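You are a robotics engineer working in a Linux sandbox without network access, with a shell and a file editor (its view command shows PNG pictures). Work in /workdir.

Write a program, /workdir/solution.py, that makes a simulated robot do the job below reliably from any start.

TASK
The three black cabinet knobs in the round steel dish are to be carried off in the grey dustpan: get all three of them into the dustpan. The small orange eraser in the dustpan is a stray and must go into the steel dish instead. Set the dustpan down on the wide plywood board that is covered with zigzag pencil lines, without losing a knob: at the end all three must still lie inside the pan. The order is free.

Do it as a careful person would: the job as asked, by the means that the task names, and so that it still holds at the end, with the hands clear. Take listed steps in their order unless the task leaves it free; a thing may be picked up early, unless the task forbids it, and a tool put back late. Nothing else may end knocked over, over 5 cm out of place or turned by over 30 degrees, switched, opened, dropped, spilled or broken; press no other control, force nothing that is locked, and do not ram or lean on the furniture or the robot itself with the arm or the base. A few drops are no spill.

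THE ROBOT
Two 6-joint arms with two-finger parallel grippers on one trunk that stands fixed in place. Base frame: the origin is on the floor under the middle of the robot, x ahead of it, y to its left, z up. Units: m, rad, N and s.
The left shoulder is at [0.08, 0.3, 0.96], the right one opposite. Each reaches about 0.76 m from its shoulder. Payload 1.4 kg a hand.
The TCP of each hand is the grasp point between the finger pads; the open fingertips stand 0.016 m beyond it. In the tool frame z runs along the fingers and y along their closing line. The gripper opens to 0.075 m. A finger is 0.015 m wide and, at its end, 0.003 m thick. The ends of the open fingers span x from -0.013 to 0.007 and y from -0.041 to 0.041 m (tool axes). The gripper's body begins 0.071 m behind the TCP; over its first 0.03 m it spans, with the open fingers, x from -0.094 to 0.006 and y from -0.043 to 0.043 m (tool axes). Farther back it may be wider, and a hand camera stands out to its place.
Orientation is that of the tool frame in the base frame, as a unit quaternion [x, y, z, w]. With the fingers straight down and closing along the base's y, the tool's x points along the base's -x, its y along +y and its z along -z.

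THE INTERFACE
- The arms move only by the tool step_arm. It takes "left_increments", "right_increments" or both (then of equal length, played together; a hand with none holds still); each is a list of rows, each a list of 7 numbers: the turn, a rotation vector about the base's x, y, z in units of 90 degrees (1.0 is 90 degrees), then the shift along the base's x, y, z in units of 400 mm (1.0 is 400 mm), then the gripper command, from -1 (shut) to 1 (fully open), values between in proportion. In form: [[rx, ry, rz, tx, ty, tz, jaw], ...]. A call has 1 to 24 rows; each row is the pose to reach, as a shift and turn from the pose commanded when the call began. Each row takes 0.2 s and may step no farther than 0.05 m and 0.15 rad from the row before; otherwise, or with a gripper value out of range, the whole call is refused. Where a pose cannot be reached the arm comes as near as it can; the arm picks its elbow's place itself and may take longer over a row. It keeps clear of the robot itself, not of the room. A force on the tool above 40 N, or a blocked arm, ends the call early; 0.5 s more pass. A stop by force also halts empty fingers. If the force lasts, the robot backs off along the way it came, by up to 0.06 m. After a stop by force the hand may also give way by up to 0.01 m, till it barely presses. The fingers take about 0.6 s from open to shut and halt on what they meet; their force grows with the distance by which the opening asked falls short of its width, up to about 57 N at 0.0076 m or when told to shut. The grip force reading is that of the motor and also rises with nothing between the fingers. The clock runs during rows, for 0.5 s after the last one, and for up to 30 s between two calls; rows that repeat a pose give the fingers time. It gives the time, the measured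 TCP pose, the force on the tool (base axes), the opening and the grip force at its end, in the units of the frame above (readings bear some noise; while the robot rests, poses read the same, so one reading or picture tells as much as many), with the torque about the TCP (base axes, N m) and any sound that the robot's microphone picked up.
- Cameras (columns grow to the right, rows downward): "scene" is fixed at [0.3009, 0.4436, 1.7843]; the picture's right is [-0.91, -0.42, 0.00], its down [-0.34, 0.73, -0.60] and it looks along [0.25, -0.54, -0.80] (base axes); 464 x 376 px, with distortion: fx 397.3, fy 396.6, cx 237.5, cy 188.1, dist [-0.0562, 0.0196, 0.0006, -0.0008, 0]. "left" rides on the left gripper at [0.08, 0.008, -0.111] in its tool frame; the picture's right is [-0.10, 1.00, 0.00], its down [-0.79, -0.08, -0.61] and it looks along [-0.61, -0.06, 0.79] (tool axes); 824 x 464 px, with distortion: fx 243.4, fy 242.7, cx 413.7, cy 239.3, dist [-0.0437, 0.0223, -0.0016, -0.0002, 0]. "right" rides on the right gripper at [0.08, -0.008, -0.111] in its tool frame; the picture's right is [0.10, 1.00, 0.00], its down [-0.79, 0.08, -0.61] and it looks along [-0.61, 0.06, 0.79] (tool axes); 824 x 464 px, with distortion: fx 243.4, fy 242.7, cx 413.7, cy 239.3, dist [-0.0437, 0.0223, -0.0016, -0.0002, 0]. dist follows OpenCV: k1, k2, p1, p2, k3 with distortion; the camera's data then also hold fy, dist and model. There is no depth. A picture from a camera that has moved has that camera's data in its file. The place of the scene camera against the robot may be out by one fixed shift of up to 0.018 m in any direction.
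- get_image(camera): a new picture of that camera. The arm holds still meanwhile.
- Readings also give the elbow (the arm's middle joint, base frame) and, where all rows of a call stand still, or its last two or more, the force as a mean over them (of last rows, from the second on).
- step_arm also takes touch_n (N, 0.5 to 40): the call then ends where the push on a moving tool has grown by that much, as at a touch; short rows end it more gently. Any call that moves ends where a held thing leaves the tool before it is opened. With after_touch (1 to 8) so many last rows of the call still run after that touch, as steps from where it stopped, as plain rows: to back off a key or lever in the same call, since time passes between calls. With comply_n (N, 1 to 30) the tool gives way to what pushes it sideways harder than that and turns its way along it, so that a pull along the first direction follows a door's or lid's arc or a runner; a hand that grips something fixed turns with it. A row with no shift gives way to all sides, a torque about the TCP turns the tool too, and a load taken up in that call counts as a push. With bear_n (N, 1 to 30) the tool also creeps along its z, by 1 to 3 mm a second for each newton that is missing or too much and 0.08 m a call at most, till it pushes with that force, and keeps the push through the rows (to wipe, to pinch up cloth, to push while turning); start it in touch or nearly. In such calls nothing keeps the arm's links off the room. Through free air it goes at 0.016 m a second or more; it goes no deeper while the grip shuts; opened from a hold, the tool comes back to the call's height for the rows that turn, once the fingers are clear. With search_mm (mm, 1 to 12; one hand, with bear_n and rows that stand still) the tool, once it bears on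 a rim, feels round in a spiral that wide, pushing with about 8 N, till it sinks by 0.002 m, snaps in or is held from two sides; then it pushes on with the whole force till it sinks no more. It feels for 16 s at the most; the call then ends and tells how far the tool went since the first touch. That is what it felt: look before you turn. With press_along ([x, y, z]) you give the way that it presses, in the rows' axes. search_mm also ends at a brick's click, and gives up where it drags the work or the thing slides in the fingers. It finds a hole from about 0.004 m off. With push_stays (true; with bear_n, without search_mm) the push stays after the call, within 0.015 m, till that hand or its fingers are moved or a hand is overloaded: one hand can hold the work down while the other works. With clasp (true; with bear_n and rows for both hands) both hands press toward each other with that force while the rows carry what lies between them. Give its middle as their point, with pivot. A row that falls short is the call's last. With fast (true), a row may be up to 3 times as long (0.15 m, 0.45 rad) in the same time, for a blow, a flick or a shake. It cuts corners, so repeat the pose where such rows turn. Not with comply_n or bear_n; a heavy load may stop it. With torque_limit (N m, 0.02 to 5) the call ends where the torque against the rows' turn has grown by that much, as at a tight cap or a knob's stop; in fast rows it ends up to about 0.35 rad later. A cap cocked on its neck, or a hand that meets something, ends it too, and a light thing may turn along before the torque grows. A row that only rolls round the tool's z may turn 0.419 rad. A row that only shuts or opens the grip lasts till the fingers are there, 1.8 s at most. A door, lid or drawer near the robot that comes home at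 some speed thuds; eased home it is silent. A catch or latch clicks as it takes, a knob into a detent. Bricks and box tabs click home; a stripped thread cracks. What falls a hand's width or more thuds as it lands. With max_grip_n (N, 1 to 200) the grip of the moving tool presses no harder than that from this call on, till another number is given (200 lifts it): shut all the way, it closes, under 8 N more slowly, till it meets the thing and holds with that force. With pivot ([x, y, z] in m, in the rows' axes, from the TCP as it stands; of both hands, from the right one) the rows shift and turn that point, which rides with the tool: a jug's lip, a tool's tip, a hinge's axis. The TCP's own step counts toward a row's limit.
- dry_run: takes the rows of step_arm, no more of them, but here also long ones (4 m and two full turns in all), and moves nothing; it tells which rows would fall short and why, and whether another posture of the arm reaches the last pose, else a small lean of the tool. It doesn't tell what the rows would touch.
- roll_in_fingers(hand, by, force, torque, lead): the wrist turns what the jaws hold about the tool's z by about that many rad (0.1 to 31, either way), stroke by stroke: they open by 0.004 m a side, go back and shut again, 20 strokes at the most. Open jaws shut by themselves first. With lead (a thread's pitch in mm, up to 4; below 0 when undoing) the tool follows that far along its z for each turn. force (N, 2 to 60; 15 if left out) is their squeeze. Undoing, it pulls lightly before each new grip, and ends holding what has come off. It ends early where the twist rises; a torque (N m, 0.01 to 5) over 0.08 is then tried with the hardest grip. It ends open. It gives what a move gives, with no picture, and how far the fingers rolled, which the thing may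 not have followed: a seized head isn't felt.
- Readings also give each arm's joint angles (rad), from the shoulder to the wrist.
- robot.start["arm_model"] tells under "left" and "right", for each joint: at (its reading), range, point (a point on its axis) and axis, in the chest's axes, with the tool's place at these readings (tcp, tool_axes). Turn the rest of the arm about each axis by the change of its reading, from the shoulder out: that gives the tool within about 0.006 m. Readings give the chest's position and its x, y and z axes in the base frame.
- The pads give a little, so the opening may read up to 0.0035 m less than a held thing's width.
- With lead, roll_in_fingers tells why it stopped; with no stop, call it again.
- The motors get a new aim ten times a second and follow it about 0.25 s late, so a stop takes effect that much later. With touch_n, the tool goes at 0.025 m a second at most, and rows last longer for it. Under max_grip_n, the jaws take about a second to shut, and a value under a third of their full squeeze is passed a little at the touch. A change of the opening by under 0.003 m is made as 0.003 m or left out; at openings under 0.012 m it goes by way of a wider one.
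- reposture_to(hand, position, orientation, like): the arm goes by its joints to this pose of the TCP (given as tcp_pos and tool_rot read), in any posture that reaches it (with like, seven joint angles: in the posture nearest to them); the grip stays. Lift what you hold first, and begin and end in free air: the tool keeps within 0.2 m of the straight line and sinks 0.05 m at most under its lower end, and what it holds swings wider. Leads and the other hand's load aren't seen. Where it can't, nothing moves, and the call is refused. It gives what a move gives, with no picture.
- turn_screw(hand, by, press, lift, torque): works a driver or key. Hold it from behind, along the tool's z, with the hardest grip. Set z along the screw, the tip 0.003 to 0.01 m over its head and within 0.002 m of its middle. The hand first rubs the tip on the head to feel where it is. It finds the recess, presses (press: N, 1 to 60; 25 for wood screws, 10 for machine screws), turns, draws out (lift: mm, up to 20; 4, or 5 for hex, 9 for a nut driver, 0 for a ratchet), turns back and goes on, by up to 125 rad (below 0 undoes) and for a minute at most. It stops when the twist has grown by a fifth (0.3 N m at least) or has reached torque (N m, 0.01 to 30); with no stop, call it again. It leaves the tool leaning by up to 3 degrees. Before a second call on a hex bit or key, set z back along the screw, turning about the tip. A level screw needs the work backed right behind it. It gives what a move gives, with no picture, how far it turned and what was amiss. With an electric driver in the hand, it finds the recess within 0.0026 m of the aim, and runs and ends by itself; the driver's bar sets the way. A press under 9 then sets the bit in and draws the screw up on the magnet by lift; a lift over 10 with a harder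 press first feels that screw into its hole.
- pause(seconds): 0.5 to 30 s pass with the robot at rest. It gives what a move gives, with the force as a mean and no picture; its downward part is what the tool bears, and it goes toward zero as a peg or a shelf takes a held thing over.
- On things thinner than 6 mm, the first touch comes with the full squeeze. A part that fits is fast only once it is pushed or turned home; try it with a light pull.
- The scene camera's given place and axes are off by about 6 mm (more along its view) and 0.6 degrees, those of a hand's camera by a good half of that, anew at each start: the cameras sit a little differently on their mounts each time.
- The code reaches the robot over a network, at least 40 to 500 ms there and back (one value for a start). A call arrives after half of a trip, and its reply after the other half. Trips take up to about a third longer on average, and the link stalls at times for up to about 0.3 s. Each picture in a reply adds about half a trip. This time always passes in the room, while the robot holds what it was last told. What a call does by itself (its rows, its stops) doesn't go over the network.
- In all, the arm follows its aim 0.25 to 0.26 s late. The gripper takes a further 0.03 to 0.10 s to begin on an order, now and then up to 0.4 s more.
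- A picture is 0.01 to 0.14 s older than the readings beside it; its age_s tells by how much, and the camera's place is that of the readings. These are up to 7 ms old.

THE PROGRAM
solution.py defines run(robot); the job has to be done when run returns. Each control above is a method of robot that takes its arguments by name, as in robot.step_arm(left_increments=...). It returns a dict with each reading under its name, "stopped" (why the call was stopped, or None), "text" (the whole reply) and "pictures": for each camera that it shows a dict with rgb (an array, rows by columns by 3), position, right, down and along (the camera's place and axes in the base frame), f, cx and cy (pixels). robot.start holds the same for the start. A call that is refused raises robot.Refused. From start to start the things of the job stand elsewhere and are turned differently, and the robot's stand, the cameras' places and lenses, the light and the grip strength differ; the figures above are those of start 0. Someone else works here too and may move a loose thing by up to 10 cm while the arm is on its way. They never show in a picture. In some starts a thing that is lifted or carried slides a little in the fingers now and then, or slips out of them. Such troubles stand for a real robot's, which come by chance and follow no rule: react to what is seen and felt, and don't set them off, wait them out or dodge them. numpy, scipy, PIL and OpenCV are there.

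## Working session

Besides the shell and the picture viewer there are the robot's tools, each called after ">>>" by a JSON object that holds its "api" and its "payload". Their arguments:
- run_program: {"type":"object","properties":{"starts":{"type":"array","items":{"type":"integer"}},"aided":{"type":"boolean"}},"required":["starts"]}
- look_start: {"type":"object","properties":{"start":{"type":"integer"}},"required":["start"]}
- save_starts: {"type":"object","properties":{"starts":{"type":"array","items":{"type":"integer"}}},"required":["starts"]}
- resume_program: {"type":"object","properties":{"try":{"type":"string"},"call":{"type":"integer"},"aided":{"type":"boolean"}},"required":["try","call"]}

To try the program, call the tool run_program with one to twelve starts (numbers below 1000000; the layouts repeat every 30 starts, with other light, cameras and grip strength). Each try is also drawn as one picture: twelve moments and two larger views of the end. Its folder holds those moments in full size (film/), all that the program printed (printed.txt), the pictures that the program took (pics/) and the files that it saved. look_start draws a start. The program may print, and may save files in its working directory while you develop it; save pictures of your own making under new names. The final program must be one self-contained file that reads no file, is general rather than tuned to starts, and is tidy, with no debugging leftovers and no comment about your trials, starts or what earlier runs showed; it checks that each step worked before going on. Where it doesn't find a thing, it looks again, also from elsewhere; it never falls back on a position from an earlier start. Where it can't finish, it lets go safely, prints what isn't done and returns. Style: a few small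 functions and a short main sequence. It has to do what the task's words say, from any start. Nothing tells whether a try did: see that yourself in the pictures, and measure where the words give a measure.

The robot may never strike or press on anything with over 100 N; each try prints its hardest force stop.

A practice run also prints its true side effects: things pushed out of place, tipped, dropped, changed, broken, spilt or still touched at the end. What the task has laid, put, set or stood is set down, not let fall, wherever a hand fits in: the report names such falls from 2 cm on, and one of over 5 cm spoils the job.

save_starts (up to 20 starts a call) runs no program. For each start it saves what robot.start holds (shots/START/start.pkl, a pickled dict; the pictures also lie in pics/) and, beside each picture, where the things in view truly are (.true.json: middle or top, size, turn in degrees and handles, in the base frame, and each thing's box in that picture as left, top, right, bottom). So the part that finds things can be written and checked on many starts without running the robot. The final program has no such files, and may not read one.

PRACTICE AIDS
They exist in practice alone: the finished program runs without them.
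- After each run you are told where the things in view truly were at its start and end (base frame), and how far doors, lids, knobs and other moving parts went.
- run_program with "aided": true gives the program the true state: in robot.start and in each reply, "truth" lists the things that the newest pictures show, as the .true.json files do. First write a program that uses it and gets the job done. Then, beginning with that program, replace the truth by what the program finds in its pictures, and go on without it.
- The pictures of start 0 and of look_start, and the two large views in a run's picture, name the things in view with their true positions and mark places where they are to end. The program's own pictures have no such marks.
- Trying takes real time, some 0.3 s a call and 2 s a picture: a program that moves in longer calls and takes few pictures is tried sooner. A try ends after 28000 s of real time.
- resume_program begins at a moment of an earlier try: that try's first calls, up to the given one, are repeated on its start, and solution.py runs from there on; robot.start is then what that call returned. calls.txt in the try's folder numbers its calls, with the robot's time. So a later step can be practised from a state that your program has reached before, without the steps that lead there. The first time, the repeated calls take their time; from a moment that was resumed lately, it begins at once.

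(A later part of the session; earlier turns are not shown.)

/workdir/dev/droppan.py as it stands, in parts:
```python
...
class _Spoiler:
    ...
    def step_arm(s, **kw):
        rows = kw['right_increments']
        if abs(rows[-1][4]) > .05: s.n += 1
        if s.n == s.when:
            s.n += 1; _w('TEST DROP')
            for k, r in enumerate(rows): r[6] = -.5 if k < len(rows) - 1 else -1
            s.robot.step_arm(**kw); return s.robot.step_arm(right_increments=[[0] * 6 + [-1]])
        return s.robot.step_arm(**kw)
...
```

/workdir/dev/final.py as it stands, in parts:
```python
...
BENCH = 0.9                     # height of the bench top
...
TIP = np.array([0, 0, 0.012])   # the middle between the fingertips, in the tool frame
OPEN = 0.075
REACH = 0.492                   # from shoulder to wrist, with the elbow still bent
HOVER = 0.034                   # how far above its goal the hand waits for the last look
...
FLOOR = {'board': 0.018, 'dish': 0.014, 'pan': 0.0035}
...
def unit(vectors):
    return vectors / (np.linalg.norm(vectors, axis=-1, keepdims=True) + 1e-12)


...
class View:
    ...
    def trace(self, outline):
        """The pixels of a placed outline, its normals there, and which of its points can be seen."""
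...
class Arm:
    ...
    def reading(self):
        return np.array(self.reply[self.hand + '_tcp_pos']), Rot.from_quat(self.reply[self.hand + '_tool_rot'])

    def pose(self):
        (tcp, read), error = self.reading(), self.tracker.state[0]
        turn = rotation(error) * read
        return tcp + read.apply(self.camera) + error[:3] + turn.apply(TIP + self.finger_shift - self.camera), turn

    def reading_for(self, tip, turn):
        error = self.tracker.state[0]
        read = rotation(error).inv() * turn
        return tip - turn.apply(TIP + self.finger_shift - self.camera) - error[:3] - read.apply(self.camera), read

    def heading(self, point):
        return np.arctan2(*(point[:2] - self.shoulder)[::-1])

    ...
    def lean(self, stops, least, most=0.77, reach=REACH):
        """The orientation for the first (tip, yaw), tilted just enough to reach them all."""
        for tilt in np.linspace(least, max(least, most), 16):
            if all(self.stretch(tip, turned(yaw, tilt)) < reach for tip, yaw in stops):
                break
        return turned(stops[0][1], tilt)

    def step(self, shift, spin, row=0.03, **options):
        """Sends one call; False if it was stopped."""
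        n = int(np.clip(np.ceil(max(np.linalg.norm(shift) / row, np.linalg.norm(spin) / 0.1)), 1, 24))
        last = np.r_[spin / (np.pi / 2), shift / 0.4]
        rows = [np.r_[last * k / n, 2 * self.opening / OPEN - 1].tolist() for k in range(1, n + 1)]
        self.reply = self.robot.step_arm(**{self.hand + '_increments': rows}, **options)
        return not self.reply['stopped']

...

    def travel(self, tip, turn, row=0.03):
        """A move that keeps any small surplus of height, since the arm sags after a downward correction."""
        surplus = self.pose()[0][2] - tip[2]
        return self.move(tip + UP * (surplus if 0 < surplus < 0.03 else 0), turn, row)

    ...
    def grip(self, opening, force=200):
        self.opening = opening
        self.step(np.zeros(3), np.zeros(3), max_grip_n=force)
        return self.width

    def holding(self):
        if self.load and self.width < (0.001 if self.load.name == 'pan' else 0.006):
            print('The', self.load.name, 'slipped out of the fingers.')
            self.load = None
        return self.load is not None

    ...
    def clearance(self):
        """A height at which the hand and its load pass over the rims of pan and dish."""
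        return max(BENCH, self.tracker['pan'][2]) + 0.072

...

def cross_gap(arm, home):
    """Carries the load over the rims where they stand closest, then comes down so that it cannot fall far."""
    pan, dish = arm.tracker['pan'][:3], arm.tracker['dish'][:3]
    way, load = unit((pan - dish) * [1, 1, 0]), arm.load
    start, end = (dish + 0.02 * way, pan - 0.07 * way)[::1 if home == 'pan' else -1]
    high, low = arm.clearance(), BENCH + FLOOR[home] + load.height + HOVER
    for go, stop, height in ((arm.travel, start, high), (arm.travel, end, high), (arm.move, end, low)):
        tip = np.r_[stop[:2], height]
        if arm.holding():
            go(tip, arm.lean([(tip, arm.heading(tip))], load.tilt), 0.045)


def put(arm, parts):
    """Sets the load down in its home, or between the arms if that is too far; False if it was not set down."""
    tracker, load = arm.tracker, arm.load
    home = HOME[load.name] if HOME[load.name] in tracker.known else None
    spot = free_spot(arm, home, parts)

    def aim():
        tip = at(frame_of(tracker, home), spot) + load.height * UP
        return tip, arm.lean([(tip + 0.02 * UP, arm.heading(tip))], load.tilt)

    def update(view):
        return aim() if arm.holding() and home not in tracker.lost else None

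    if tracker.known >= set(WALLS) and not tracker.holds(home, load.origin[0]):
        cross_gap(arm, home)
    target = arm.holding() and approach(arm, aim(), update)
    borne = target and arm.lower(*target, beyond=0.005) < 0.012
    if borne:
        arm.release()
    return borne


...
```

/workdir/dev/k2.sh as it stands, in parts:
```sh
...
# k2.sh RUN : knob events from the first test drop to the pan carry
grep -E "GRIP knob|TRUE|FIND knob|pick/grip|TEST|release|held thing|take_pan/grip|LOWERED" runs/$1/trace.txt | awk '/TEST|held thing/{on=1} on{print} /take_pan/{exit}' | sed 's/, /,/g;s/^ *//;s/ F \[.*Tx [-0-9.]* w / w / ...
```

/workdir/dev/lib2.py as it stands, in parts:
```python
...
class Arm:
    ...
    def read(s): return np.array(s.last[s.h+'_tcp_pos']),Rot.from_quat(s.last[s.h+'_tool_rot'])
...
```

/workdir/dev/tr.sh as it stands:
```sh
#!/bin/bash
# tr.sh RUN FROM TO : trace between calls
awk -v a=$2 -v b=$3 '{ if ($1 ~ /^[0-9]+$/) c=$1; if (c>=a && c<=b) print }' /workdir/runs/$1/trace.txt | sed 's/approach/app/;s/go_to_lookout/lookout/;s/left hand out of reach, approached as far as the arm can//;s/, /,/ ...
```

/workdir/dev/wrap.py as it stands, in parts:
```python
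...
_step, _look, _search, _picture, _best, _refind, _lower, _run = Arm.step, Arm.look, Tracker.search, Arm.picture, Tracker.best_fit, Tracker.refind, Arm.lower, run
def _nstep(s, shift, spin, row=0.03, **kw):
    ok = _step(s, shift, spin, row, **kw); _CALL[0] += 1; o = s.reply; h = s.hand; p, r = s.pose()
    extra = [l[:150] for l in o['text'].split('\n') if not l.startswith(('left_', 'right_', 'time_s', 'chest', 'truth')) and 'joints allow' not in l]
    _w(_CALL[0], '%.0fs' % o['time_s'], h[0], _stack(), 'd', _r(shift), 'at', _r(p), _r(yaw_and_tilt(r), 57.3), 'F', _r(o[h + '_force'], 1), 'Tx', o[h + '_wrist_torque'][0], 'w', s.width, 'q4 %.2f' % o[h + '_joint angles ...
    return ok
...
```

>>> {"api": "run_program", "payload": {"starts": [212,213,214,215,216,217,218,219,220,221,222,223]}}

```text
start 212: the program ran to its end; ended at 229 s after 186 calls; force stops 0; side effects: none; picture: runs/023_start212/film.png
truly, at the start (base frame, m): cabinet knob middle [0.54, 0.265, 0.926], turned 0.0 degrees; dustpan middle [0.598, 0.03, 0.932], turned -180.0 degrees; cabinet knob middle [0.54, 0.215, 0.926], turned 0.0 degrees; eraser middle [0.6, 0.1, 0.909], turned 0.0 degrees; steel parts dish middle [0.565, 0.24, 0.921], turned 0.0 degrees; cabinet knob middle [0.59, 0.24, 0.926], turned 0.0 degrees; dustpan top [0.56, 0.03, 0.905], turned -180.0 degrees; penciled shelf panel middle [0.579, -0.333, 0.909], turned 88.0 degrees; second nail middle [0.798, -0.134, 0.958], slid to 0.0 (shut 0.0, open 0.026)
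truly, at the end (base frame, m): cabinet knob middle [0.592, -0.324, 0.934], turned -4.0 degrees; dustpan middle [0.599, -0.347, 0.95], turned 162.0 degrees; cabinet knob middle [0.557, -0.375, 0.934], turned -91.0 degrees; eraser middle [0.57, 0.236, 0.92], turned -7.0 degrees; steel parts dish middle [0.565, 0.24, 0.921], turned 0.0 degrees; cabinet knob middle [0.506, -0.392, 0.935], turned -47.0 degrees; dustpan top [0.563, -0.335, 0.923], turned 162.0 degrees; penciled shelf panel middle [0.579, -0.333, 0.909], turned 88.0 degrees; vise handle middle [0.417, 0.75, 0.946], turned to -0.0 degrees (shut 0.0, open 360.0); vise jaw middle [0.526, 0.75, 0.961], slid to 0.05 (shut 0.0, open 0.08)
truly, parts that move: second nail slides from 0 (shut) to 26 (open) mm: 0 at the start, 0 to 0 on the way, 0 at the end; second cleat screw slides from 0 (shut) to 24 (open) mm: 0 at the start, 0 to 0 on the way, 0 at the end; first cleat screw slides from 0 (shut) to 24 (open) mm: 0 at the start, 0 to 0 on the way, 0 at the end; first nail slides from 0 (shut) to 26 (open) mm: 0 at the start, 0 to 0 on the way, 0 at the end; cordless drill chuck turns from 0 (shut) to 360 (open) degrees: 0 at the start, 0 to 0 on the way, 0 at the end; cordless drill trigger slides from 0 (shut) to 8 (open) mm: -0 at the start, -0 to -0 on the way, -0 at the end; vise handle turns from 0 (shut) to 360 (open) degrees: -0 at the start, -0 to -0 on the way, -0 at the end; vise jaw slides from 0 (shut) to 80 (open) mm: 50 at the start, 50 to 50 on the way, 50 at the end
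calls 186 real 286s lost 0 picks 4 backs 0 searches 4 far 0

start 213: the program ran to its end; ended at 258 s after 188 calls; force stops 0; side effects: knob was dropped, not set down; cabinet knob was let fall 8 cm into its place; picture: runs/023_start213/film.png
truly, at the start (base frame, m): cabinet knob middle [0.59, 0.315, 0.926], turned 0.0 degrees; dustpan middle [0.648, 0.08, 0.932], turned -180.0 degrees; cabinet knob middle [0.59, 0.265, 0.926], turned 0.0 degrees; eraser middle [0.65, 0.15, 0.909], turned 0.0 degrees; steel parts dish middle [0.615, 0.29, 0.921], turned 0.0 degrees; cabinet knob middle [0.64, 0.29, 0.926], turned 0.0 degrees; dustpan top [0.61, 0.08, 0.905], turned -180.0 degrees; penciled shelf panel middle [0.634, -0.272, 0.909], turned 91.0 degrees
truly, at the end (base frame, m): cabinet knob middle [0.577, -0.3, 0.934], turned -12.0 degrees; dustpan middle [0.655, -0.284, 0.95], turned 163.0 degrees; cabinet knob middle [0.625, -0.239, 0.934], turned -35.0 degrees; eraser middle [0.604, 0.292, 0.92], turned -1.0 degrees; steel parts dish middle [0.615, 0.29, 0.921], turned 0.0 degrees; cabinet knob middle [0.683, -0.185, 0.934], turned -97.0 degrees; dustpan top [0.619, -0.273, 0.923], turned 163.0 degrees; penciled shelf panel middle [0.634, -0.272, 0.909], turned 91.0 degrees
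truly, parts that move: first cleat screw slides from 0 (shut) to 24 (open) mm: 0 at the start, 0 to 0 on the way, 0 at the end; second cleat screw slides from 0 (shut) to 24 (open) mm: 0 at the start, 0 to 0 on the way, 0 at the end; cordless drill chuck turns from 0 (shut) to 360 (open) degrees: 0 at the start, 0 to 0 on the way, 0 at the end; first nail slides from 0 (shut) to 26 (open) mm: 0 at the start, 0 to 0 on the way, 0 at the end; second nail slides from 0 (shut) to 26 (open) mm: 0 at the start, 0 to 0 on the way, 0 at the end
The knob slipped out of the fingers.
calls 188 real 328s lost 0 picks 5 backs 0 searches 4 far 0

start 214: the program ran to its end; ended at 178 s after 180 calls; force stops 0; side effects: none; picture: runs/023_start214/film.png
truly, at the start (base frame, m): cabinet knob middle [0.54, 0.265, 0.926], turned 0.0 degrees; dustpan middle [0.598, 0.03, 0.932], turned -180.0 degrees; cabinet knob middle [0.54, 0.215, 0.926], turned 0.0 degrees; eraser middle [0.6, 0.1, 0.909], turned 0.0 degrees; steel parts dish middle [0.565, 0.24, 0.921], turned 0.0 degrees; cabinet knob middle [0.59, 0.24, 0.926], turned 0.0 degrees; dustpan top [0.56, 0.03, 0.905], turned -180.0 degrees; penciled shelf panel middle [0.609, -0.281, 0.909], turned -88.0 degrees; second nail middle [0.798, -0.134, 0.958], slid to 0.0 (shut 0.0, open 0.026)
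truly, at the end (base frame, m): cabinet knob middle [0.562, -0.325, 0.934], turned -12.0 degrees; dustpan middle [0.629, -0.29, 0.95], turned 163.0 degrees; cabinet knob middle [0.61, -0.303, 0.934], turned -87.0 degrees; eraser middle [0.57, 0.236, 0.92], turned -7.0 degrees; steel parts dish middle [0.565, 0.24, 0.921], turned 0.0 degrees; cabinet knob middle [0.582, -0.266, 0.934], turned -39.0 degrees; dustpan top [0.593, -0.279, 0.923], turned 163.0 degrees; penciled shelf panel middle [0.609, -0.281, 0.909], turned -88.0 degrees; vise handle middle [0.417, 0.75, 0.946], turned to -0.0 degrees (shut 0.0, open 360.0); vise jaw middle [0.526, 0.75, 0.961], slid to 0.05 (shut 0.0, open 0.08)
truly, parts that move: second nail slides from 0 (shut) to 26 (open) mm: 0 at the start, 0 to 0 on the way, 0 at the end; second cleat screw slides from 0 (shut) to 24 (open) mm: 0 at the start, 0 to 0 on the way, 0 at the end; first cleat screw slides from 0 (shut) to 24 (open) mm: 0 at the start, 0 to 0 on the way, 0 at the end; first nail slides from 0 (shut) to 26 (open) mm: 0 at the start, 0 to 0 on the way, 0 at the end; cordless drill chuck turns from 0 (shut) to 360 (open) degrees: 0 at the start, 0 to 0 on the way, 0 at the end; cordless drill trigger slides from 0 (shut) to 8 (open) mm: -0 at the start, -0 to -0 on the way, -0 at the end; vise handle turns from 0 (shut) to 360 (open) degrees: -0 at the start, -0 to -0 on the way, -0 at the end; vise jaw slides from 0 (shut) to 80 (open) mm: 50 at the start, 50 to 50 on the way, 50 at the end
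calls 180 real 239s lost 0 picks 4 backs 0 searches 4 far 0

start 215: the program ran to its end; ended at 251 s after 186 calls; force stops 0; side effects: none; picture: runs/023_start215/film.png
truly, at the start (base frame, m): cabinet knob middle [0.59, 0.315, 0.926], turned 0.0 degrees; dustpan middle [0.648, 0.08, 0.932], turned -180.0 degrees; cabinet knob middle [0.59, 0.265, 0.926], turned 0.0 degrees; eraser middle [0.65, 0.15, 0.909], turned 0.0 degrees; steel parts dish middle [0.615, 0.29, 0.921], turned 0.0 degrees; cabinet knob middle [0.64, 0.29, 0.926], turned 0.0 degrees; dustpan top [0.61, 0.08, 0.905], turned -180.0 degrees; penciled shelf panel middle [0.643, -0.218, 0.909], turned -85.0 degrees
truly, at the end (base frame, m): cabinet knob middle [0.631, -0.209, 0.934], turned -9.0 degrees; dustpan middle [0.665, -0.23, 0.95], turned 162.0 degrees; cabinet knob middle [0.596, -0.264, 0.934], turned -74.0 degrees; eraser middle [0.618, 0.289, 0.92], turned -1.0 degrees; steel parts dish middle [0.615, 0.29, 0.921], turned 0.0 degrees; cabinet knob middle [0.607, -0.173, 0.934], turned -37.0 degrees; dustpan top [0.629, -0.219, 0.923], turned 162.0 degrees; penciled shelf panel middle [0.643, -0.218, 0.909], turned -85.0 degrees
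truly, parts that move: second cleat screw slides from 0 (shut) to 24 (open) mm: 0 at the start, 0 to 0 on the way, 0 at the end; first nail slides from 0 (shut) to 26 (open) mm: 0 at the start, 0 to 0 on the way, 0 at the end; second nail slides from 0 (shut) to 26 (open) mm: 0 at the start, 0 to 0 on the way, 0 at the end; cordless drill chuck turns from 0 (shut) to 360 (open) degrees: 0 at the start, 0 to 0 on the way, 0 at the end; first cleat screw slides from 0 (shut) to 24 (open) mm: 0 at the start, 0 to 0 on the way, 0 at the end; cordless drill trigger slides from 0 (shut) to 8 (open) mm: -0 at the start, -0 to -0 on the way, -0 at the end
calls 186 real 293s lost 0 picks 4 backs 0 searches 4 far 2

start 216: the program ran to its end; ended at 231 s after 189 calls; force stops 0; side effects: none; picture: runs/023_start216/film.png
truly, at the start (base frame, m): cabinet knob middle [0.54, 0.315, 0.926], turned 0.0 degrees; dustpan middle [0.598, 0.08, 0.932], turned -180.0 degrees; cabinet knob middle [0.54, 0.265, 0.926], turned 0.0 degrees; eraser middle [0.6, 0.15, 0.909], turned 0.0 degrees; steel parts dish middle [0.565, 0.29, 0.921], turned 0.0 degrees; cabinet knob middle [0.59, 0.29, 0.926], turned 0.0 degrees; dustpan top [0.56, 0.08, 0.905], turned -180.0 degrees; penciled shelf panel middle [0.605, -0.318, 0.909], turned -76.0 degrees; cleat middle [0.819, 0.253, 0.927], turned -95.0 degrees; first cleat screw middle [0.825, 0.323, 0.945], slid to 0.0 (shut 0.0, open 0.024); second cleat screw middle [0.812, 0.184, 0.945], slid to 0.0 (shut 0.0, open 0.024); shelf end middle [0.844, 0.26, 0.909], turned -84.0 degrees
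truly, at the end (base frame, m): cabinet knob middle [0.631, -0.324, 0.934], turned 2.0 degrees; dustpan middle [0.626, -0.331, 0.95], turned 163.0 degrees; cabinet knob middle [0.605, -0.365, 0.934], turned -73.0 degrees; eraser middle [0.571, 0.286, 0.92], turned -1.0 degrees; steel parts dish middle [0.565, 0.29, 0.921], turned 0.0 degrees; cabinet knob middle [0.554, -0.373, 0.934], turned -48.0 degrees; dustpan top [0.59, -0.32, 0.923], turned 163.0 degrees; penciled shelf panel middle [0.605, -0.318, 0.909], turned -76.0 degrees; first cleat screw middle [0.825, 0.323, 0.945], slid to 0.0 (shut 0.0, open 0.024); cleat middle [0.819, 0.253, 0.927], turned -95.0 degrees
truly, parts that move: first cleat screw slides from 0 (shut) to 24 (open) mm: 0 at the start, 0 to 0 on the way, 0 at the end; second cleat screw slides from 0 (shut) to 24 (open) mm: 0 at the start, 0 to 0 on the way, 0 at the end; first nail slides from 0 (shut) to 26 (open) mm: 0 at the start, 0 to 0 on the way, 0 at the end; second nail slides from 0 (shut) to 26 (open) mm: 0 at the start, 0 to 0 on the way, 0 at the end; cordless drill chuck turns from 0 (shut) to 360 (open) degrees: 0 at the start, 0 to 0 on the way, 0 at the end
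calls 189 real 296s lost 0 picks 4 backs 0 searches 4 far 0

start 217: the program ran to its end; ended at 177 s after 186 calls; force stops 0; side effects: none; picture: runs/023_start217/film.png
truly, at the start (base frame, m): cabinet knob middle [0.54, 0.265, 0.926], turned 0.0 degrees; dustpan middle [0.598, 0.03, 0.932], turned -180.0 degrees; cabinet knob middle [0.54, 0.215, 0.926], turned 0.0 degrees; eraser middle [0.6, 0.1, 0.909], turned 0.0 degrees; steel parts dish middle [0.565, 0.24, 0.921], turned 0.0 degrees; cabinet knob middle [0.59, 0.24, 0.926], turned 0.0 degrees; dustpan top [0.56, 0.03, 0.905], turned -180.0 degrees; penciled shelf panel middle [0.624, -0.357, 0.909], turned 162.0 degrees; second nail middle [0.798, -0.134, 0.958], slid to 0.0 (shut 0.0, open 0.026)
truly, at the end (base frame, m): cabinet knob middle [0.592, -0.392, 0.934], turned -13.0 degrees; dustpan middle [0.648, -0.365, 0.95], turned 162.0 degrees; cabinet knob middle [0.648, -0.357, 0.934], turned -76.0 degrees; eraser middle [0.57, 0.235, 0.92], turned -7.0 degrees; steel parts dish middle [0.565, 0.24, 0.921], turned 0.0 degrees; cabinet knob middle [0.597, -0.337, 0.934], turned -40.0 degrees; dustpan top [0.612, -0.353, 0.923], turned 162.0 degrees; penciled shelf panel middle [0.624, -0.357, 0.909], turned 162.0 degrees; vise handle middle [0.417, 0.75, 0.946], turned to -0.0 degrees (shut 0.0, open 360.0); vise jaw middle [0.526, 0.75, 0.961], slid to 0.05 (shut 0.0, open 0.08)
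truly, parts that move: second nail slides from 0 (shut) to 26 (open) mm: 0 at the start, 0 to 0 on the way, 0 at the end; first cleat screw slides from 0 (shut) to 24 (open) mm: 0 at the start, 0 to 0 on the way, 0 at the end; first nail slides from 0 (shut) to 26 (open) mm: 0 at the start, 0 to 0 on the way, 0 at the end; cordless drill chuck turns from 0 (shut) to 360 (open) degrees: 0 at the start, 0 to 0 on the way, 0 at the end; second cleat screw slides from 0 (shut) to 24 (open) mm: 0 at the start, 0 to 0 on the way, 0 at the end; cordless drill trigger slides from 0 (shut) to 8 (open) mm: -0 at the start, -0 to -0 on the way, -0 at the end; vise handle turns from 0 (shut) to 360 (open) degrees: -0 at the start, -0 to -0 on the way, -0 at the end; vise jaw slides from 0 (shut) to 80 (open) mm: 50 at the start, 50 to 50 on the way, 50 at the end
calls 186 real 259s lost 0 picks 4 backs 0 searches 4 far 0

start 218: the program ran to its end; ended at 244 s after 177 calls; force stops 0; side effects: none; picture: runs/023_start218/film.png
truly, at the start (base frame, m): cabinet knob middle [0.54, 0.315, 0.926], turned 0.0 degrees; dustpan middle [0.598, 0.08, 0.932], turned -180.0 degrees; cabinet knob middle [0.54, 0.265, 0.926], turned 0.0 degrees; eraser middle [0.6, 0.15, 0.909], turned 0.0 degrees; steel parts dish middle [0.565, 0.29, 0.921], turned 0.0 degrees; cabinet knob middle [0.59, 0.29, 0.926], turned 0.0 degrees; dustpan top [0.56, 0.08, 0.905], turned -180.0 degrees; penciled shelf panel middle [0.58, -0.324, 0.909], turned -78.0 degrees; cleat middle [0.819, 0.253, 0.927], turned -95.0 degrees; first cleat screw middle [0.825, 0.323, 0.945], slid to 0.0 (shut 0.0, open 0.024); second cleat screw middle [0.812, 0.184, 0.945], slid to 0.0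 (shut 0.0, open 0.024); shelf end middle [0.844, 0.26, 0.909], turned -84.0 degrees
truly, at the end (base frame, m): cabinet knob middle [0.577, -0.37, 0.934], turned -1.0 degrees; dustpan middle [0.6, -0.336, 0.95], turned 163.0 degrees; cabinet knob middle [0.607, -0.33, 0.934], turned -68.0 degrees; eraser middle [0.571, 0.288, 0.92], turned -1.0 degrees; steel parts dish middle [0.565, 0.29, 0.921], turned 0.0 degrees; cabinet knob middle [0.53, -0.375, 0.934], turned -46.0 degrees; dustpan top [0.564, -0.325, 0.923], turned 163.0 degrees; penciled shelf panel middle [0.58, -0.324, 0.909], turned -78.0 degrees; first cleat screw middle [0.825, 0.323, 0.945], slid to 0.0 (shut 0.0, open 0.024)
truly, parts that move: first cleat screw slides from 0 (shut) to 24 (open) mm: 0 at the start, 0 to 0 on the way, 0 at the end; second cleat screw slides from 0 (shut) to 24 (open) mm: 0 at the start, 0 to 0 on the way, 0 at the end; first nail slides from 0 (shut) to 26 (open) mm: 0 at the start, 0 to 0 on the way, 0 at the end; second nail slides from 0 (shut) to 26 (open) mm: 0 at the start, 0 to 0 on the way, 0 at the end; cordless drill chuck turns from 0 (shut) to 360 (open) degrees: 0 at the start, 0 to 0 on the way, 0 at the end
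calls 177 real 280s lost 0 picks 4 backs 0 searches 4 far 0

start 219: the program ran to its end; ended at 227 s after 182 calls; force stops 0; side effects: none; picture: runs/023_start219/film.png
truly, at the start (base frame, m): cabinet knob middle [0.54, 0.265, 0.926], turned 0.0 degrees; dustpan middle [0.598, 0.03, 0.932], turned -180.0 degrees; cabinet knob middle [0.54, 0.215, 0.926], turned 0.0 degrees; eraser middle [0.6, 0.1, 0.909], turned 0.0 degrees; steel parts dish middle [0.565, 0.24, 0.921], turned 0.0 degrees; cabinet knob middle [0.59, 0.24, 0.926], turned 0.0 degrees; dustpan top [0.56, 0.03, 0.905], turned -180.0 degrees; penciled shelf panel middle [0.587, -0.326, 0.909], turned 90.0 degrees; second nail middle [0.798, -0.134, 0.958], slid to 0.0 (shut 0.0, open 0.026)
truly, at the end (base frame, m): cabinet knob middle [0.566, -0.348, 0.934], turned 0.0 degrees; dustpan middle [0.607, -0.337, 0.95], turned 163.0 degrees; cabinet knob middle [0.521, -0.388, 0.934], turned -84.0 degrees; eraser middle [0.569, 0.24, 0.92], turned -7.0 degrees; steel parts dish middle [0.565, 0.24, 0.921], turned 0.0 degrees; cabinet knob middle [0.565, -0.29, 0.934], turned -36.0 degrees; dustpan top [0.571, -0.326, 0.923], turned 163.0 degrees; penciled shelf panel middle [0.587, -0.326, 0.909], turned 90.0 degrees; vise jaw middle [0.526, 0.75, 0.961], slid to 0.05 (shut 0.0, open 0.08)
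truly, parts that move: second nail slides from 0 (shut) to 26 (open) mm: 0 at the start, 0 to 0 on the way, 0 at the end; second cleat screw slides from 0 (shut) to 24 (open) mm: 0 at the start, 0 to 0 on the way, 0 at the end; first cleat screw slides from 0 (shut) to 24 (open) mm: 0 at the start, 0 to 0 on the way, 0 at the end; first nail slides from 0 (shut) to 26 (open) mm: 0 at the start, 0 to 0 on the way, 0 at the end; cordless drill chuck turns from 0 (shut) to 360 (open) degrees: 0 at the start, 0 to 0 on the way, 0 at the end; cordless drill trigger slides from 0 (shut) to 8 (open) mm: -0 at the start, -0 to -0 on the way, -0 at the end; vise jaw slides from 0 (shut) to 80 (open) mm: 50 at the start, 50 to 50 on the way, 50 at the end
calls 182 real 283s lost 0 picks 4 backs 0 searches 4 far 0

start 220: the program ran to its end; ended at 235 s after 178 calls; force stops 0; side effects: none; picture: runs/023_start220/film.png
truly, at the start (base frame, m): cabinet knob middle [0.54, 0.215, 0.926], turned 0.0 degrees; dustpan middle [0.598, -0.02, 0.932], turned -180.0 degrees; cabinet knob middle [0.54, 0.165, 0.926], turned 0.0 degrees; eraser middle [0.6, 0.05, 0.909], turned 0.0 degrees; steel parts dish middle [0.565, 0.19, 0.921], turned 0.0 degrees; cabinet knob middle [0.59, 0.19, 0.926], turned 0.0 degrees; dustpan top [0.56, -0.02, 0.905], turned -180.0 degrees; penciled shelf panel middle [0.572, -0.438, 0.909], turned 85.0 degrees; vise handle middle [0.417, 0.7, 0.946], turned to -0.0 degrees (shut 0.0, open 360.0); second nail middle [0.798, -0.184, 0.958], slid to 0.0 (shut 0.0, open 0.026); vise jaw middle [0.526, 0.7, 0.961], slid to 0.05 (shut 0.0, open 0.08); first cleat screw middle [0.825, 0.223, 0.945], slid to 0.0 (shut 0.0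, open 0.024); trim strip middle [0.795, -0.124, 0.941], turned -87.0 degrees; cleat middle [0.819, 0.153, 0.927], turned -95.0 degrees
truly, at the end (base frame, m): cabinet knob middle [0.555, -0.424, 0.934], turned -6.0 degrees; dustpan middle [0.593, -0.451, 0.95], turned 162.0 degrees; cabinet knob middle [0.51, -0.455, 0.935], turned -43.0 degrees; eraser middle [0.575, 0.185, 0.92], turned -12.0 degrees; steel parts dish middle [0.565, 0.19, 0.921], turned 0.0 degrees; cabinet knob middle [0.537, -0.368, 0.935], turned -37.0 degrees; dustpan top [0.557, -0.439, 0.923], turned 162.0 degrees; penciled shelf panel middle [0.572, -0.438, 0.909], turned 85.0 degrees; vise handle middle [0.417, 0.7, 0.946], turned to -0.0 degrees (shut 0.0, open 360.0); vise jaw middle [0.526, 0.7, 0.961], slid to 0.05 (shut 0.0, open 0.08); cordless drill chuck middle [0.848, 0.46, 1.102], turned to 0.0 degrees (shut 0.0, open 360.0)
truly, parts that move: vise handle turns from 0 (shut) to 360 (open) degrees: -0 at the start, -0 to -0 on the way, -0 at the end; second nail slides from 0 (shut) to 26 (open) mm: 0 at the start, 0 to 0 on the way, 0 at the end; vise jaw slides from 0 (shut) to 80 (open) mm: 50 at the start, 50 to 50 on the way, 50 at the end; first cleat screw slides from 0 (shut) to 24 (open) mm: 0 at the start, 0 to 0 on the way, 0 at the end; second cleat screw slides from 0 (shut) to 24 (open) mm: 0 at the start, 0 to 0 on the way, 0 at the end; first nail slides from 0 (shut) to 26 (open) mm: 0 at the start, 0 to 0 on the way, 0 at the end; cordless drill chuck turns from 0 (shut) to 360 (open) degrees: 0 at the start, 0 to 0 on the way, 0 at the end; cordless drill trigger slides from 0 (shut) to 8 (open) mm: -0 at the start, -0 to -0 on the way, -0 at the end
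calls 178 real 278s lost 0 picks 4 backs 0 searches 4 far 0

start 221: the program ran to its end; ended at 224 s after 170 calls; force stops 0; side effects: none; picture: runs/023_start221/film.png
truly, at the start (base frame, m): cabinet knob middle [0.54, 0.215, 0.926], turned 0.0 degrees; dustpan middle [0.598, -0.02, 0.932], turned -180.0 degrees; cabinet knob middle [0.54, 0.165, 0.926], turned 0.0 degrees; eraser middle [0.6, 0.05, 0.909], turned 0.0 degrees; steel parts dish middle [0.565, 0.19, 0.921], turned 0.0 degrees; cabinet knob middle [0.59, 0.19, 0.926], turned 0.0 degrees; dustpan top [0.56, -0.02, 0.905], turned -180.0 degrees; penciled shelf panel middle [0.584, -0.379, 0.909], turned 74.0 degrees; vise handle middle [0.417, 0.7, 0.946], turned to -0.0 degrees (shut 0.0, open 360.0); second nail middle [0.798, -0.184, 0.958], slid to 0.0 (shut 0.0, open 0.026); vise jaw middle [0.526, 0.7, 0.961], slid to 0.05 (shut 0.0, open 0.08); first cleat screw middle [0.825, 0.223, 0.945], slid to 0.0 (shut 0.0, open 0.024); trim strip middle [0.795, -0.124, 0.941], turned -87.0 degrees; cleat middle [0.819, 0.153, 0.927], turned -95.0 degrees; pine batten middle [0.807, -0.12, 0.919], turned -94.0 degrees
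truly, at the end (base frame, m): cabinet knob middle [0.579, -0.358, 0.934], turned -4.0 degrees; dustpan middle [0.605, -0.39, 0.95], turned 163.0 degrees; cabinet knob middle [0.544, -0.399, 0.934], turned -89.0 degrees; eraser middle [0.57, 0.186, 0.92], turned -12.0 degrees; steel parts dish middle [0.565, 0.19, 0.921], turned 0.0 degrees; cabinet knob middle [0.55, -0.319, 0.935], turned -36.0 degrees; dustpan top [0.569, -0.379, 0.923], turned 163.0 degrees; penciled shelf panel middle [0.584, -0.379, 0.909], turned 74.0 degrees; vise handle middle [0.417, 0.7, 0.946], turned to -0.0 degrees (shut 0.0, open 360.0); vise jaw middle [0.526, 0.7, 0.961], slid to 0.05 (shut 0.0, open 0.08); second nail middle [0.798, -0.184, 0.958], slid to 0.0 (shut 0.0, open 0.026); cordless drill chuck middle [0.848, 0.46, 1.102], turned to 0.0 degrees (shut 0.0, open 360.0); trim strip middle [0.795, -0.124, 0.941], turned -87.0 degrees
truly, parts that move: vise handle turns from 0 (shut) to 360 (open) degrees: -0 at the start, -0 to -0 on the way, -0 at the end; second nail slides from 0 (shut) to 26 (open) mm: 0 at the start, 0 to 0 on the way, 0 at the end; vise jaw slides from 0 (shut) to 80 (open) mm: 50 at the start, 50 to 50 on the way, 50 at the end; first cleat screw slides from 0 (shut) to 24 (open) mm: 0 at the start, 0 to 0 on the way, 0 at the end; second cleat screw slides from 0 (shut) to 24 (open) mm: 0 at the start, 0 to 0 on the way, 0 at the end; first nail slides from 0 (shut) to 26 (open) mm: 0 at the start, 0 to 0 on the way, 0 at the end; cordless drill chuck turns from 0 (shut) to 360 (open) degrees: 0 at the start, 0 to 0 on the way, 0 at the end
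calls 170 real 275s lost 0 picks 4 backs 0 searches 4 far 0

start 222: the program ran to its end; ended at 228 s after 180 calls; force stops 0; side effects: none; picture: runs/023_start222/film.png
truly, at the start (base frame, m): cabinet knob middle [0.54, 0.265, 0.926], turned 0.0 degrees; dustpan middle [0.598, 0.03, 0.932], turned -180.0 degrees; cabinet knob middle [0.54, 0.215, 0.926], turned 0.0 degrees; eraser middle [0.6, 0.1, 0.909], turned 0.0 degrees; steel parts dish middle [0.565, 0.24, 0.921], turned 0.0 degrees; cabinet knob middle [0.59, 0.24, 0.926], turned 0.0 degrees; dustpan top [0.56, 0.03, 0.905], turned -180.0 degrees; penciled shelf panel middle [0.58, -0.299, 0.909], turned -86.0 degrees; second nail middle [0.798, -0.134, 0.958], slid to 0.0 (shut 0.0, open 0.026)
truly, at the end (base frame, m): cabinet knob middle [0.604, -0.291, 0.934], turned 3.0 degrees; dustpan middle [0.6, -0.311, 0.95], turned 162.0 degrees; cabinet knob middle [0.566, -0.34, 0.934], turned -92.0 degrees; eraser middle [0.569, 0.238, 0.92], turned -7.0 degrees; steel parts dish middle [0.565, 0.24, 0.921], turned 0.0 degrees; cabinet knob middle [0.512, -0.336, 0.935], turned -47.0 degrees; dustpan top [0.564, -0.3, 0.923], turned 162.0 degrees; penciled shelf panel middle [0.58, -0.299, 0.909], turned -86.0 degrees; vise jaw middle [0.526, 0.75, 0.961], slid to 0.05 (shut 0.0, open 0.08); first cleat screw middle [0.825, 0.273, 0.945], slid to 0.0 (shut 0.0, open 0.024)
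truly, parts that move: second nail slides from 0 (shut) to 26 (open) mm: 0 at the start, 0 to 0 on the way, 0 at the end; second cleat screw slides from 0 (shut) to 24 (open) mm: 0 at the start, 0 to 0 on the way, 0 at the end; first cleat screw slides from 0 (shut) to 24 (open) mm: 0 at the start, 0 to 0 on the way, 0 at the end; first nail slides from 0 (shut) to 26 (open) mm: 0 at the start, 0 to 0 on the way, 0 at the end; cordless drill chuck turns from 0 (shut) to 360 (open) degrees: 0 at the start, 0 to 0 on the way, 0 at the end; vise jaw slides from 0 (shut) to 80 (open) mm: 50 at the start, 50 to 50 on the way, 50 at the end
calls 180 real 275s lost 0 picks 4 backs 0 searches 4 far 0

start 223: the program ran to its end; ended at 193 s after 182 calls; force stops 0; side effects: none; picture: runs/023_start223/film.png
truly, at the start (base frame, m): cabinet knob middle [0.54, 0.265, 0.926], turned 0.0 degrees; dustpan middle [0.598, 0.03, 0.932], turned -180.0 degrees; cabinet knob middle [0.54, 0.215, 0.926], turned 0.0 degrees; eraser middle [0.6, 0.1, 0.909], turned 0.0 degrees; steel parts dish middle [0.565, 0.24, 0.921], turned 0.0 degrees; cabinet knob middle [0.59, 0.24, 0.926], turned 0.0 degrees; dustpan top [0.56, 0.03, 0.905], turned -180.0 degrees; penciled shelf panel middle [0.61, -0.276, 0.909], turned -87.0 degrees; second nail middle [0.798, -0.134, 0.958], slid to 0.0 (shut 0.0, open 0.026)
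truly, at the end (base frame, m): cabinet knob middle [0.638, -0.265, 0.934], turned -45.0 degrees; dustpan middle [0.629, -0.287, 0.95], turned 162.0 degrees; cabinet knob middle [0.591, -0.324, 0.934], turned -92.0 degrees; eraser middle [0.57, 0.238, 0.92], turned -7.0 degrees; steel parts dish middle [0.565, 0.24, 0.921], turned 0.0 degrees; cabinet knob middle [0.542, -0.309, 0.935], turned -46.0 degrees; dustpan top [0.593, -0.275, 0.923], turned 162.0 degrees; penciled shelf panel middle [0.61, -0.276, 0.909], turned -87.0 degrees; trim strip middle [0.795, -0.074, 0.941], turned -87.0 degrees; vise handle middle [0.417, 0.75, 0.946], turned to -0.0 degrees (shut 0.0, open 360.0); pine batten middle [0.807, -0.07, 0.919], turned -94.0 degrees; vise jaw middle [0.526, 0.75, 0.961], slid to 0.05 (shut 0.0, open 0.08)
truly, parts that move: second nail slides from 0 (shut) to 26 (open) mm: 0 at the start, 0 to 0 on the way, 0 at the end; second cleat screw slides from 0 (shut) to 24 (open) mm: 0 at the start, 0 to 0 on the way, 0 at the end; first cleat screw slides from 0 (shut) to 24 (open) mm: 0 at the start, 0 to 0 on the way, 0 at the end; first nail slides from 0 (shut) to 26 (open) mm: 0 at the start, 0 to 0 on the way, 0 at the end; cordless drill chuck turns from 0 (shut) to 360 (open) degrees: 0 at the start, 0 to 0 on the way, 0 at the end; cordless drill trigger slides from 0 (shut) to 8 (open) mm: -0 at the start, -0 to -0 on the way, -0 at the end; vise handle turns from 0 (shut) to 360 (open) degrees: -0 at the start, -0 to -0 on the way, -0 at the end; vise jaw slides from 0 (shut) to 80 (open) mm: 50 at the start, 50 to 50 on the way, 50 at the end
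calls 182 real 274s lost 0 picks 4 backs 0 searches 4 far 2
```

```bash
cd /workdir; python dev/ev2.py 023 | sed 's/panz \[\] t 0//'; n=$(grep -n "held thing" runs/023_start213/trace.txt | head -1 | cut -d: -f2 | cut -d' ' -f1); dev/tr.sh 023_start213 $((n-6)) $((n+26)) 200 | sed 's/ F \[/ F[/;s/Tx [-0-9.]* //;s/ q4 [0-9.]*//'
```

```text
212 q 0.74  w298 w298 w298 w211 w026
213 q 0.81  w297 41:refind-k w295 w297 92:EMPTY(put/cross_gap/travel) w145 w211 w026
214 q 0.84  w296 w295 w297 w21 w027
215 q 0.81  w298 w298 w298 98:low[5,-3,1] 107:refind-e w211 w028
216 q 0.84  w298 w298 w298 w211 w026
217 q 0.81  w295 w295 76:low[5,-2,2] w297 w209 w026
218 q 0.83  w296 w296 w296 w213 w027
219 q 0.76  w298 w298 w298 w21 w027
220 q 0.82  w296 w296 w296 w211 w027
221 q 0.81  w296 w298 w296 w212 w028
222 q 0.79  w295 w295 w297 w211 148:low[-1,0,-7] w027
223 q 0.84  w297 w297 w297 w212 w028
86 116s l pick/grip d [0,0,0] at [646,286,921] [-2,38] F[1,0,1] w 0.0297  
87 117s l pick/rise d [0,0,51] at [640,286,957] [-2,36] F[-11,1,-4] w 0.0297  
88 118s l pick/rise d [5,0,15] at [645,287,966] [-2,38] F[5,-1,0] w 0.0297  
89 119s l pick/rise d [1,-1,6] at [646,285,973] [-2,39] F[-6,-1,-4] w 0.0297  
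90    LOOK [{'D': (0.96,40),'P': (0.86,95)}] err [2,0,0] [5,-1,-22] dish [625,285,900] y2 t0 pan [614,76,900] y0 t0 1.6s
91 121s l put/cross_gap/travel d [-22,-20,0] at [625,268,969] [-4,38] F[-3,0,-2] w 0.0297  
92 124s l put/cross_gap/travel d [-6,-119,3] at [619,145,987] [-15,40] F[-1,0,-1] w 0.0 stopped in row 3 (left hand): the held thing left the tool; the commanded pose is now the measur
93 127s l survey/lookout d [-177,72,106] at [442,218,1084] [-8,23] F[-1,0,-4] w 0.075  
94    LOOK [{'D': (0.88,43),'P': (0.9,162)}] err [1,0,3] [3,-5,-21] dish [626,285,900] y2 t0 pan [615,75,900] y0 t0 2.1s
      FIND knob  -> [618,96,903] y0 t0 0.78; [585,36,903] y0 t0 0.73; [652,170,903] y0 t0 0.62;
      FIND eraser  -> [648,142,903] y-9 t0 0.85;
      GRIP knob [652,170,903] slant 0.60 [0,0,16] open 30 cost 9.7
      GRIP eraser [648,142,903] slant 0.60 [-19,-29,7] open 75 cost 6.2
95 131s l pick/app/travel d [159,-119,-120] at [602,109,982] [19,45] F[-12,7,-5] w 0.075  
96    LOOK [{'D': (0.93,48),'P': (0.89,139)}] err [0,1,-2] [8,0,-23] dish [626,285,900] y2 t0 pan [616,75,900] y0 t0 1.8s
      FIND eraser [648,142] -> [649,141,903] y-12 t0 0.97;
97 133s l pick/app d [24,1,-32] at [625,106,945] [20,44] F[-11,6,-4] w 0.075  
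98    LOOK [{'D': (0.86,48),'P': (0.89,124)}] err [0,0,-1] [8,0,-23] dish [626,286,900] y2 t0 pan [617,76,900] y0 t0 1.8s
      FIND eraser [648,142] -> [650,143,903] y-8 t0 0.86;
99 136s l pick/reached/lower d [7,9,-22] at [633,114,921] [20,44] F[-4,1,0] w 0.075  
100 137s l pick/reached/lower d [-1,0,-7] at [632,114,912] [20,44] F[13,-6,4] w 0.075  
101 138s l pick/reached/lower d [-1,0,-4] at [633,114,911] [19,44] F[9,-8,5] w 0.075  
      LOWERED [1,0,1]
102 141s l pick/grip d [0,0,0] at [632,115,912] [19,45] F[8,-4,2] w 0.0145  
103 143s l pick/release/grip d [0,0,0] at [632,115,911] [19,44] F[2,0,0] w 0.0334  
104 144s l pick/rise d [-1,0,59] at [630,117,957] [19,49] F[-8,5,-5] w 0.0334  
105 145s l pick/rise d [2,-2,14] at [632,115,970] [20,50] F[4,-1,-1] w 0.0334  
106 148s l survey/lookout d [-186,110,127] at [441,217,1100] [-9,25] F[-2,0,-4] w 0.075  
107    LOOK [{'D': (0.9,45),'P': (0.92,171)}] err [0,0,2] [4,-5,-20] dish [626,285,900] y2 t0 pan [617,76,900] y0 t0 1.9s
      FIND knob  -> [614,109,903] y0 t0 0.78; [586,36,903] y0 t0 0.74; [654,170,903] y0 t0 0.60;
      FIND eraser  -> [658,140,903] y-6 t0 0.87;
      GRIP knob [654,170,903] slant 0.45 [0,0,16] open 30 cost 9.8
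      GRIP eraser [658,140,903] slant -0.15 [13,2,7] open 46 cost 7.3
108 153s l pick/app/travel d [206,-62,-136] at [646,154,979] [-23,44] F[-13,2,-4] w 0.046  
109    LOOK [{'D': (0.97,23),'P': (0.89,121)}] err [1,2,0] [9,-5,-21] dish [625,283,900] y2 t0 pan [615,73,900] y-1 t0 2.7s
      FIND eraser [658,140] -> [657,136,903] y-3 t0 1.00;
110 155s l pick/app d [18,-14,-32] at [665,144,943] [-24,44] F[-2,1,-1] w 0.046  
111    LOOK [{'D': (0.92,21),'P': (0.87,105)}] err [1,2,1] [10,-4,-22] dish [625,282,900] y2 t0 pan [615,71,900] y-1 t0 1.7s
      FIND eraser [658,140] -> [656,134,903] y-8 t0 0.98;
112 157s l pick/reached/lower d [5,-8,-21] at [672,135,930] [-24,45] F[-5,0,2] w 0.046  
113 158s l pick/reached/lower d [-3,1,-12] at [672,134,915] [-25,45] F[-1,-1,2] w 0.046  
114 159s l pick/reached/lower d [-2,2,-4] at [673,134,914] [-24,45] F[6,-1,3] w 0.046  
115 160s l pick/reached/lower d [-3,2,-4] at [673,134,914] [-24,45] F[-1,1,1] w 0.046  
116 162s l pick/reached/lower d [-3,2,-4] at [673,136,913] [-24,45] F[-1,0,3] w 0.046  
117 163s l pick/reached/lower d [-3,0,-4] at [671,135,913] [-24,45] F[9,-2,3] w 0.046  
      LOWERED [2,-1,3]
118 165s l pick/grip d [0,0,0] at [668,136,911] [-24,43] F[10,-2,4] w 0.0211  
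```

```bash
cd /workdir; cat > dev/t38.py <<'E'
import re,glob,sys,numpy as np
R=[]
for p in sys.argv[1:]:
  for d in sorted(glob.glob(f'runs/{p}_start*/trace.txt')):
    S=[]
    for l in open(d):
        m=re.match(r'(\d+) (\d+)s ([lr]) (\S+) d (\[.*?\]) at (\[.*?\]) (\[.*?\]) F (\[.*?\]).* w (\S+)',l)
        if m: S.append((m[4],eval(m[5]),eval(m[6]),eval(m[7]),eval(m[8]),float(m[9])))
    for i in range(2,len(S)-2):
        if 'cross_gap' in S[i][0] and 'cross_gap' not in S[i-1][0] and 'cross_gap' in S[i+2][0]:
            a,b,c,e=S[i-1:i+3]
            R.append([c[1][1]<0,a[2][2],b[1][2],b[2][2],c[1][2],c[2][2],e[1][2],e[2][2],b[4][2],b[4][0],b[2][0],b[2][1],c[3][1]-b[3][1]])
R=np.array(R,float); np.set_printoptions(precision=1,suppress=True,linewidth=160)
print('      lifted dz1 start dz2 end dz3 low Fz Fx x y dtilt')
for k in (1,0):
    A=R[R[:,0]==k][:,1:]; print(len(A)); print(A.mean(0)); print(A.std(0)); print(A.min(0)); print(A.max(0))
    y=A[:,4]-A[:,2]-A[:,3]; print('drift',y.mean(),y.std(),y.min(),y.max())
    X=np.c_[np.ones(len(A)),A[:,[7,8,9,10]]-A[:,[7,8,9,10]].mean(0),A[:,2]-A[:,0]-A[:,1]]; w=np.linalg.lstsq(X,y,rcond=None)[0]; print(w.round(2).tolist(),(y-X@w).std())
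E
python dev/t38.py 021 022 023; grep -h "held thing" runs/0{08,09,11,15,21,22,23}_start*/trace.txt | sed 's/, /,/g;s/ F \[.*stopped in/ /;s/(left hand).*//;s/(right hand).*//' | cut -c1-130
```

```text
      lifted dz1 start dz2 end dz3 low Fz Fx x y dtilt
88
[970.9   2.  975.8   0.8 980.7 -35.6 945.5  -0.7  -0.  577.6 222.7   3.5]
[ 2.6  2.4  6.8  2.6  5.4  5.2  4.3  3.3  8.9 19.5 35.6  2.1]
[967.  -4. 960.  -2. 969. -45. 929.  -6. -14. 561. 157.  -1.]
[978.   9. 990.  11. 991. -25. 952.   5.  14. 624. 275.   8.]
drift 4.056818181818182 5.508996680112233 -8.0 15.0
[4.8, -1.84, 0.97, 0.02, 0.01, -0.25] 3.0939423582231576
30
[973.    1.8 976.7   0.2 977.5 -22.  957.4   1.8   7.7 574.  102.6  -1.1]
[ 3.3  2.   2.2  0.8  3.1  3.4  2.6  1.6  3.4 20.2 37.2  0.8]
[968.  -2. 972.  -2. 972. -29. 953.  -2.  -1. 557.  32.  -3.]
[980.   6. 981.   1. 985. -15. 964.   4.  13. 622. 152.   0.]
drift 0.6333333333333333 2.4011571284602673 -4.0 7.0
[0.38, 0.52, -0.55, 0.04, -0.02, 0.13] 1.9968046447067478
18 23s l pick/rise d [0,0,52] at [545,216,970] [-44,29]  row 3 
149 177s r carry_pan/travel d [-3,-60,0] at [577,-173,1005] [3,43]  row 5 
20 25s l pick/grip d [0,0,0] at [549,167,920] [27,29]  row 1 
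21 27s l pick/rise d [0,0,52] at [549,165,975] [26,29]  row 3 
93 120s l pick/rise d [-1,0,49] at [592,191,973] [-12,30]  row 3 
21 30s l put/approach/travel d [-7,-169,-3] at [546,31,976] [-21,37]  row 9 
21 23s l put/approach/travel d [15,-206,0] at [542,160,962] [-34,31]  row 6 
21 26s l put/approach/travel d [6,-210,2] at [548,140,965] [-32,32]  row 7 
80 86s l pick/grip d [0,0,0] at [641,290,923] [-2,36]  row 1 
94 105s l pick/rise d [0,0,50] at [662,289,945] [-2,41]  row 3 
21 33s l pick/rise d [0,0,51] at [537,210,956] [33,28]  row 3 
71 103s l pick/rise d [5,-1,14] at [538,260,961] [-48,28]  row 1 
18 26s l pick/rise d [0,0,53] at [530,207,972] [40,29]  row 3 
88 122s l pick/rise d [0,0,52] at [589,248,972] [-6,29]  row 3 
20 24s l pick/rise d [0,0,51] at [542,212,966] [33,29]  row 3 
85 107s l pick/grip d [0,0,0] at [633,291,922] [-1,36]  row 1 
102 131s l pick/rise d [0,0,52] at [638,291,926] [8,36]  row 2 
53 67s l pick/rise d [6,1,21] at [548,264,968] [-46,29]  row 2 
74 95s l put/cross_gap/travel d [1,-121,0] at [570,100,987] [-21,38]  row 3 
92 124s l put/cross_gap/travel d [-6,-119,3] at [619,145,987] [-15,40]  row 3 
```

```bash
cd /workdir; python - <<'E'
s=open('dev/final.py').read()
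old=s[s.index("    def step(self, shift, spin"):s.index("    def travel(self")]
new='''    def step(self, offsets, row=0.03, **options):
        """Sends one call that passes through the offsets; False if it was stopped."""
        path = [STILL]
        for offset in offsets:
            n = np.ceil(max(np.linalg.norm(offset - path[-1], axis=1) / [0.1, row])).clip(1, 24)
            path += list(np.linspace(path[-1], offset, int(n) + 1)[1:])
        rows = [np.r_[spin / (np.pi / 2), shift / 0.4, 2 * self.opening / OPEN - 1].tolist() for spin, shift in path]
        self.reply = self.robot.step_arm(**{self.hand + '_increments': rows[1:]}, **options)
        return not self.reply['stopped']

    def offset(self, tip, turn):
        """The spin and shift from where the tool stands to a pose."""
        (tcp, read), (now, facing) = self.reading_for(np.array(tip), turn), self.reading()
        return np.array([(read * facing.inv()).as_rotvec(), tcp - now])

    def move(self, tip, turn, row=0.03):
        return self.step([self.offset(tip, turn)], row)

'''
s=s.replace(old,new)
s=s.replace("self.step(np.zeros(3), np.zeros(3), max_grip_n=force)","self.step([STILL], max_grip_n=force)")
s=s.replace("OPEN = 0.075\n","STILL = np.zeros((2, 3))        # no spin and no shift\nOPEN = 0.075\n")
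old=s[s.index("def cross_gap("):s.index("def put(arm")]
new='''def cross_gap(arm, home):
    """Carries the load over the rims where they stand closest and comes down at once, so that it cannot fall far."""
    pan, dish = arm.tracker['pan'][:3], arm.tracker['dish'][:3]
    way, load = unit((pan - dish) * [1, 1, 0]), arm.load
    start, end = (dish + 0.02 * way, pan - 0.07 * way)[::1 if home == 'pan' else -1]

    def above(point, height):
        tip = np.r_[point[:2], height]
        return tip, arm.lean([(tip, arm.heading(tip))], load.tilt)

    arm.travel(*above(start, arm.clearance()), 0.045)
    if arm.holding():
        past = above(end + 0.02 * unit(start - end), max(arm.clearance(), arm.pose()[0][2]))
        down = above(end, BENCH + FLOOR[home] + load.height + HOVER)
        arm.step([arm.offset(*past), arm.offset(*down)], 0.045)


'''
s=s.replace(old,new)
open('dev/final.py','w').write(s)
w=open('dev/wrap.py').read()
w=w.replace("def _nstep(s, shift, spin, row=0.03, **kw):\n    ok = _step(s, shift, spin, row, **kw);","def _nstep(s, offsets, row=0.03, **kw):\n    shift = offsets[-1][1]; ok = _step(s, offsets, row, **kw);")
open('dev/wrap.py','w').write(w)
E
awk 'length>120' dev/final.py; grep -n "\.step(" dev/final.py; cat dev/final.py dev/wrap.py > solution.py; python -c "import solution"; rm -rf __pycache__
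dev/tr.sh 022_start203 73 77 200 | sed 's/ F \[/ F[/;s/Tx [-0-9.]* //;s/ q4 [0-9.]*//'
```

```text
590:        return self.step([self.offset(tip, turn)], row)
619:        self.step([STILL], max_grip_n=force)
847:        arm.step([arm.offset(*past), arm.offset(*down)], 0.045)
73 92s l put/cross_gap/travel d [2,-40,-1] at [569,222,976] [-8,31] F[12,-2,4] w 0.0296  
74 95s l put/cross_gap/travel d [1,-121,0] at [570,100,987] [-21,38] F[-1,0,-1] w 0.0 stopped in row 3 (left hand): the held thing left the tool; the commanded pose is now the measur
75 97s l survey/lookout d [-132,119,105] at [442,218,1083] [-8,23] F[-2,0,-4] w 0.0751  
76    LOOK [{'D': (0.9,48),'P': (0.92,172)}] err [0,0,-4] [-6,-30,-1] dish [575,239,900] y0 t0 pan [566,33,900] y0 t0 2.1s
      FIND knob  -> [553,81,903] y0 t0 0.75; [569,12,903] y0 t0 0.75; [600,242,914] y0 t0 0.72;
      FIND eraser  -> [599,102,903] y-3 t0 0.99;
      GRIP knob [553,81,903] slant 0.90 [0,0,5] open 44 cost 1.4
77 101s l pick/app/travel d [91,-151,-113] at [527,72,982] [27,42] F[-9,8,-5] w 0.0449  
```

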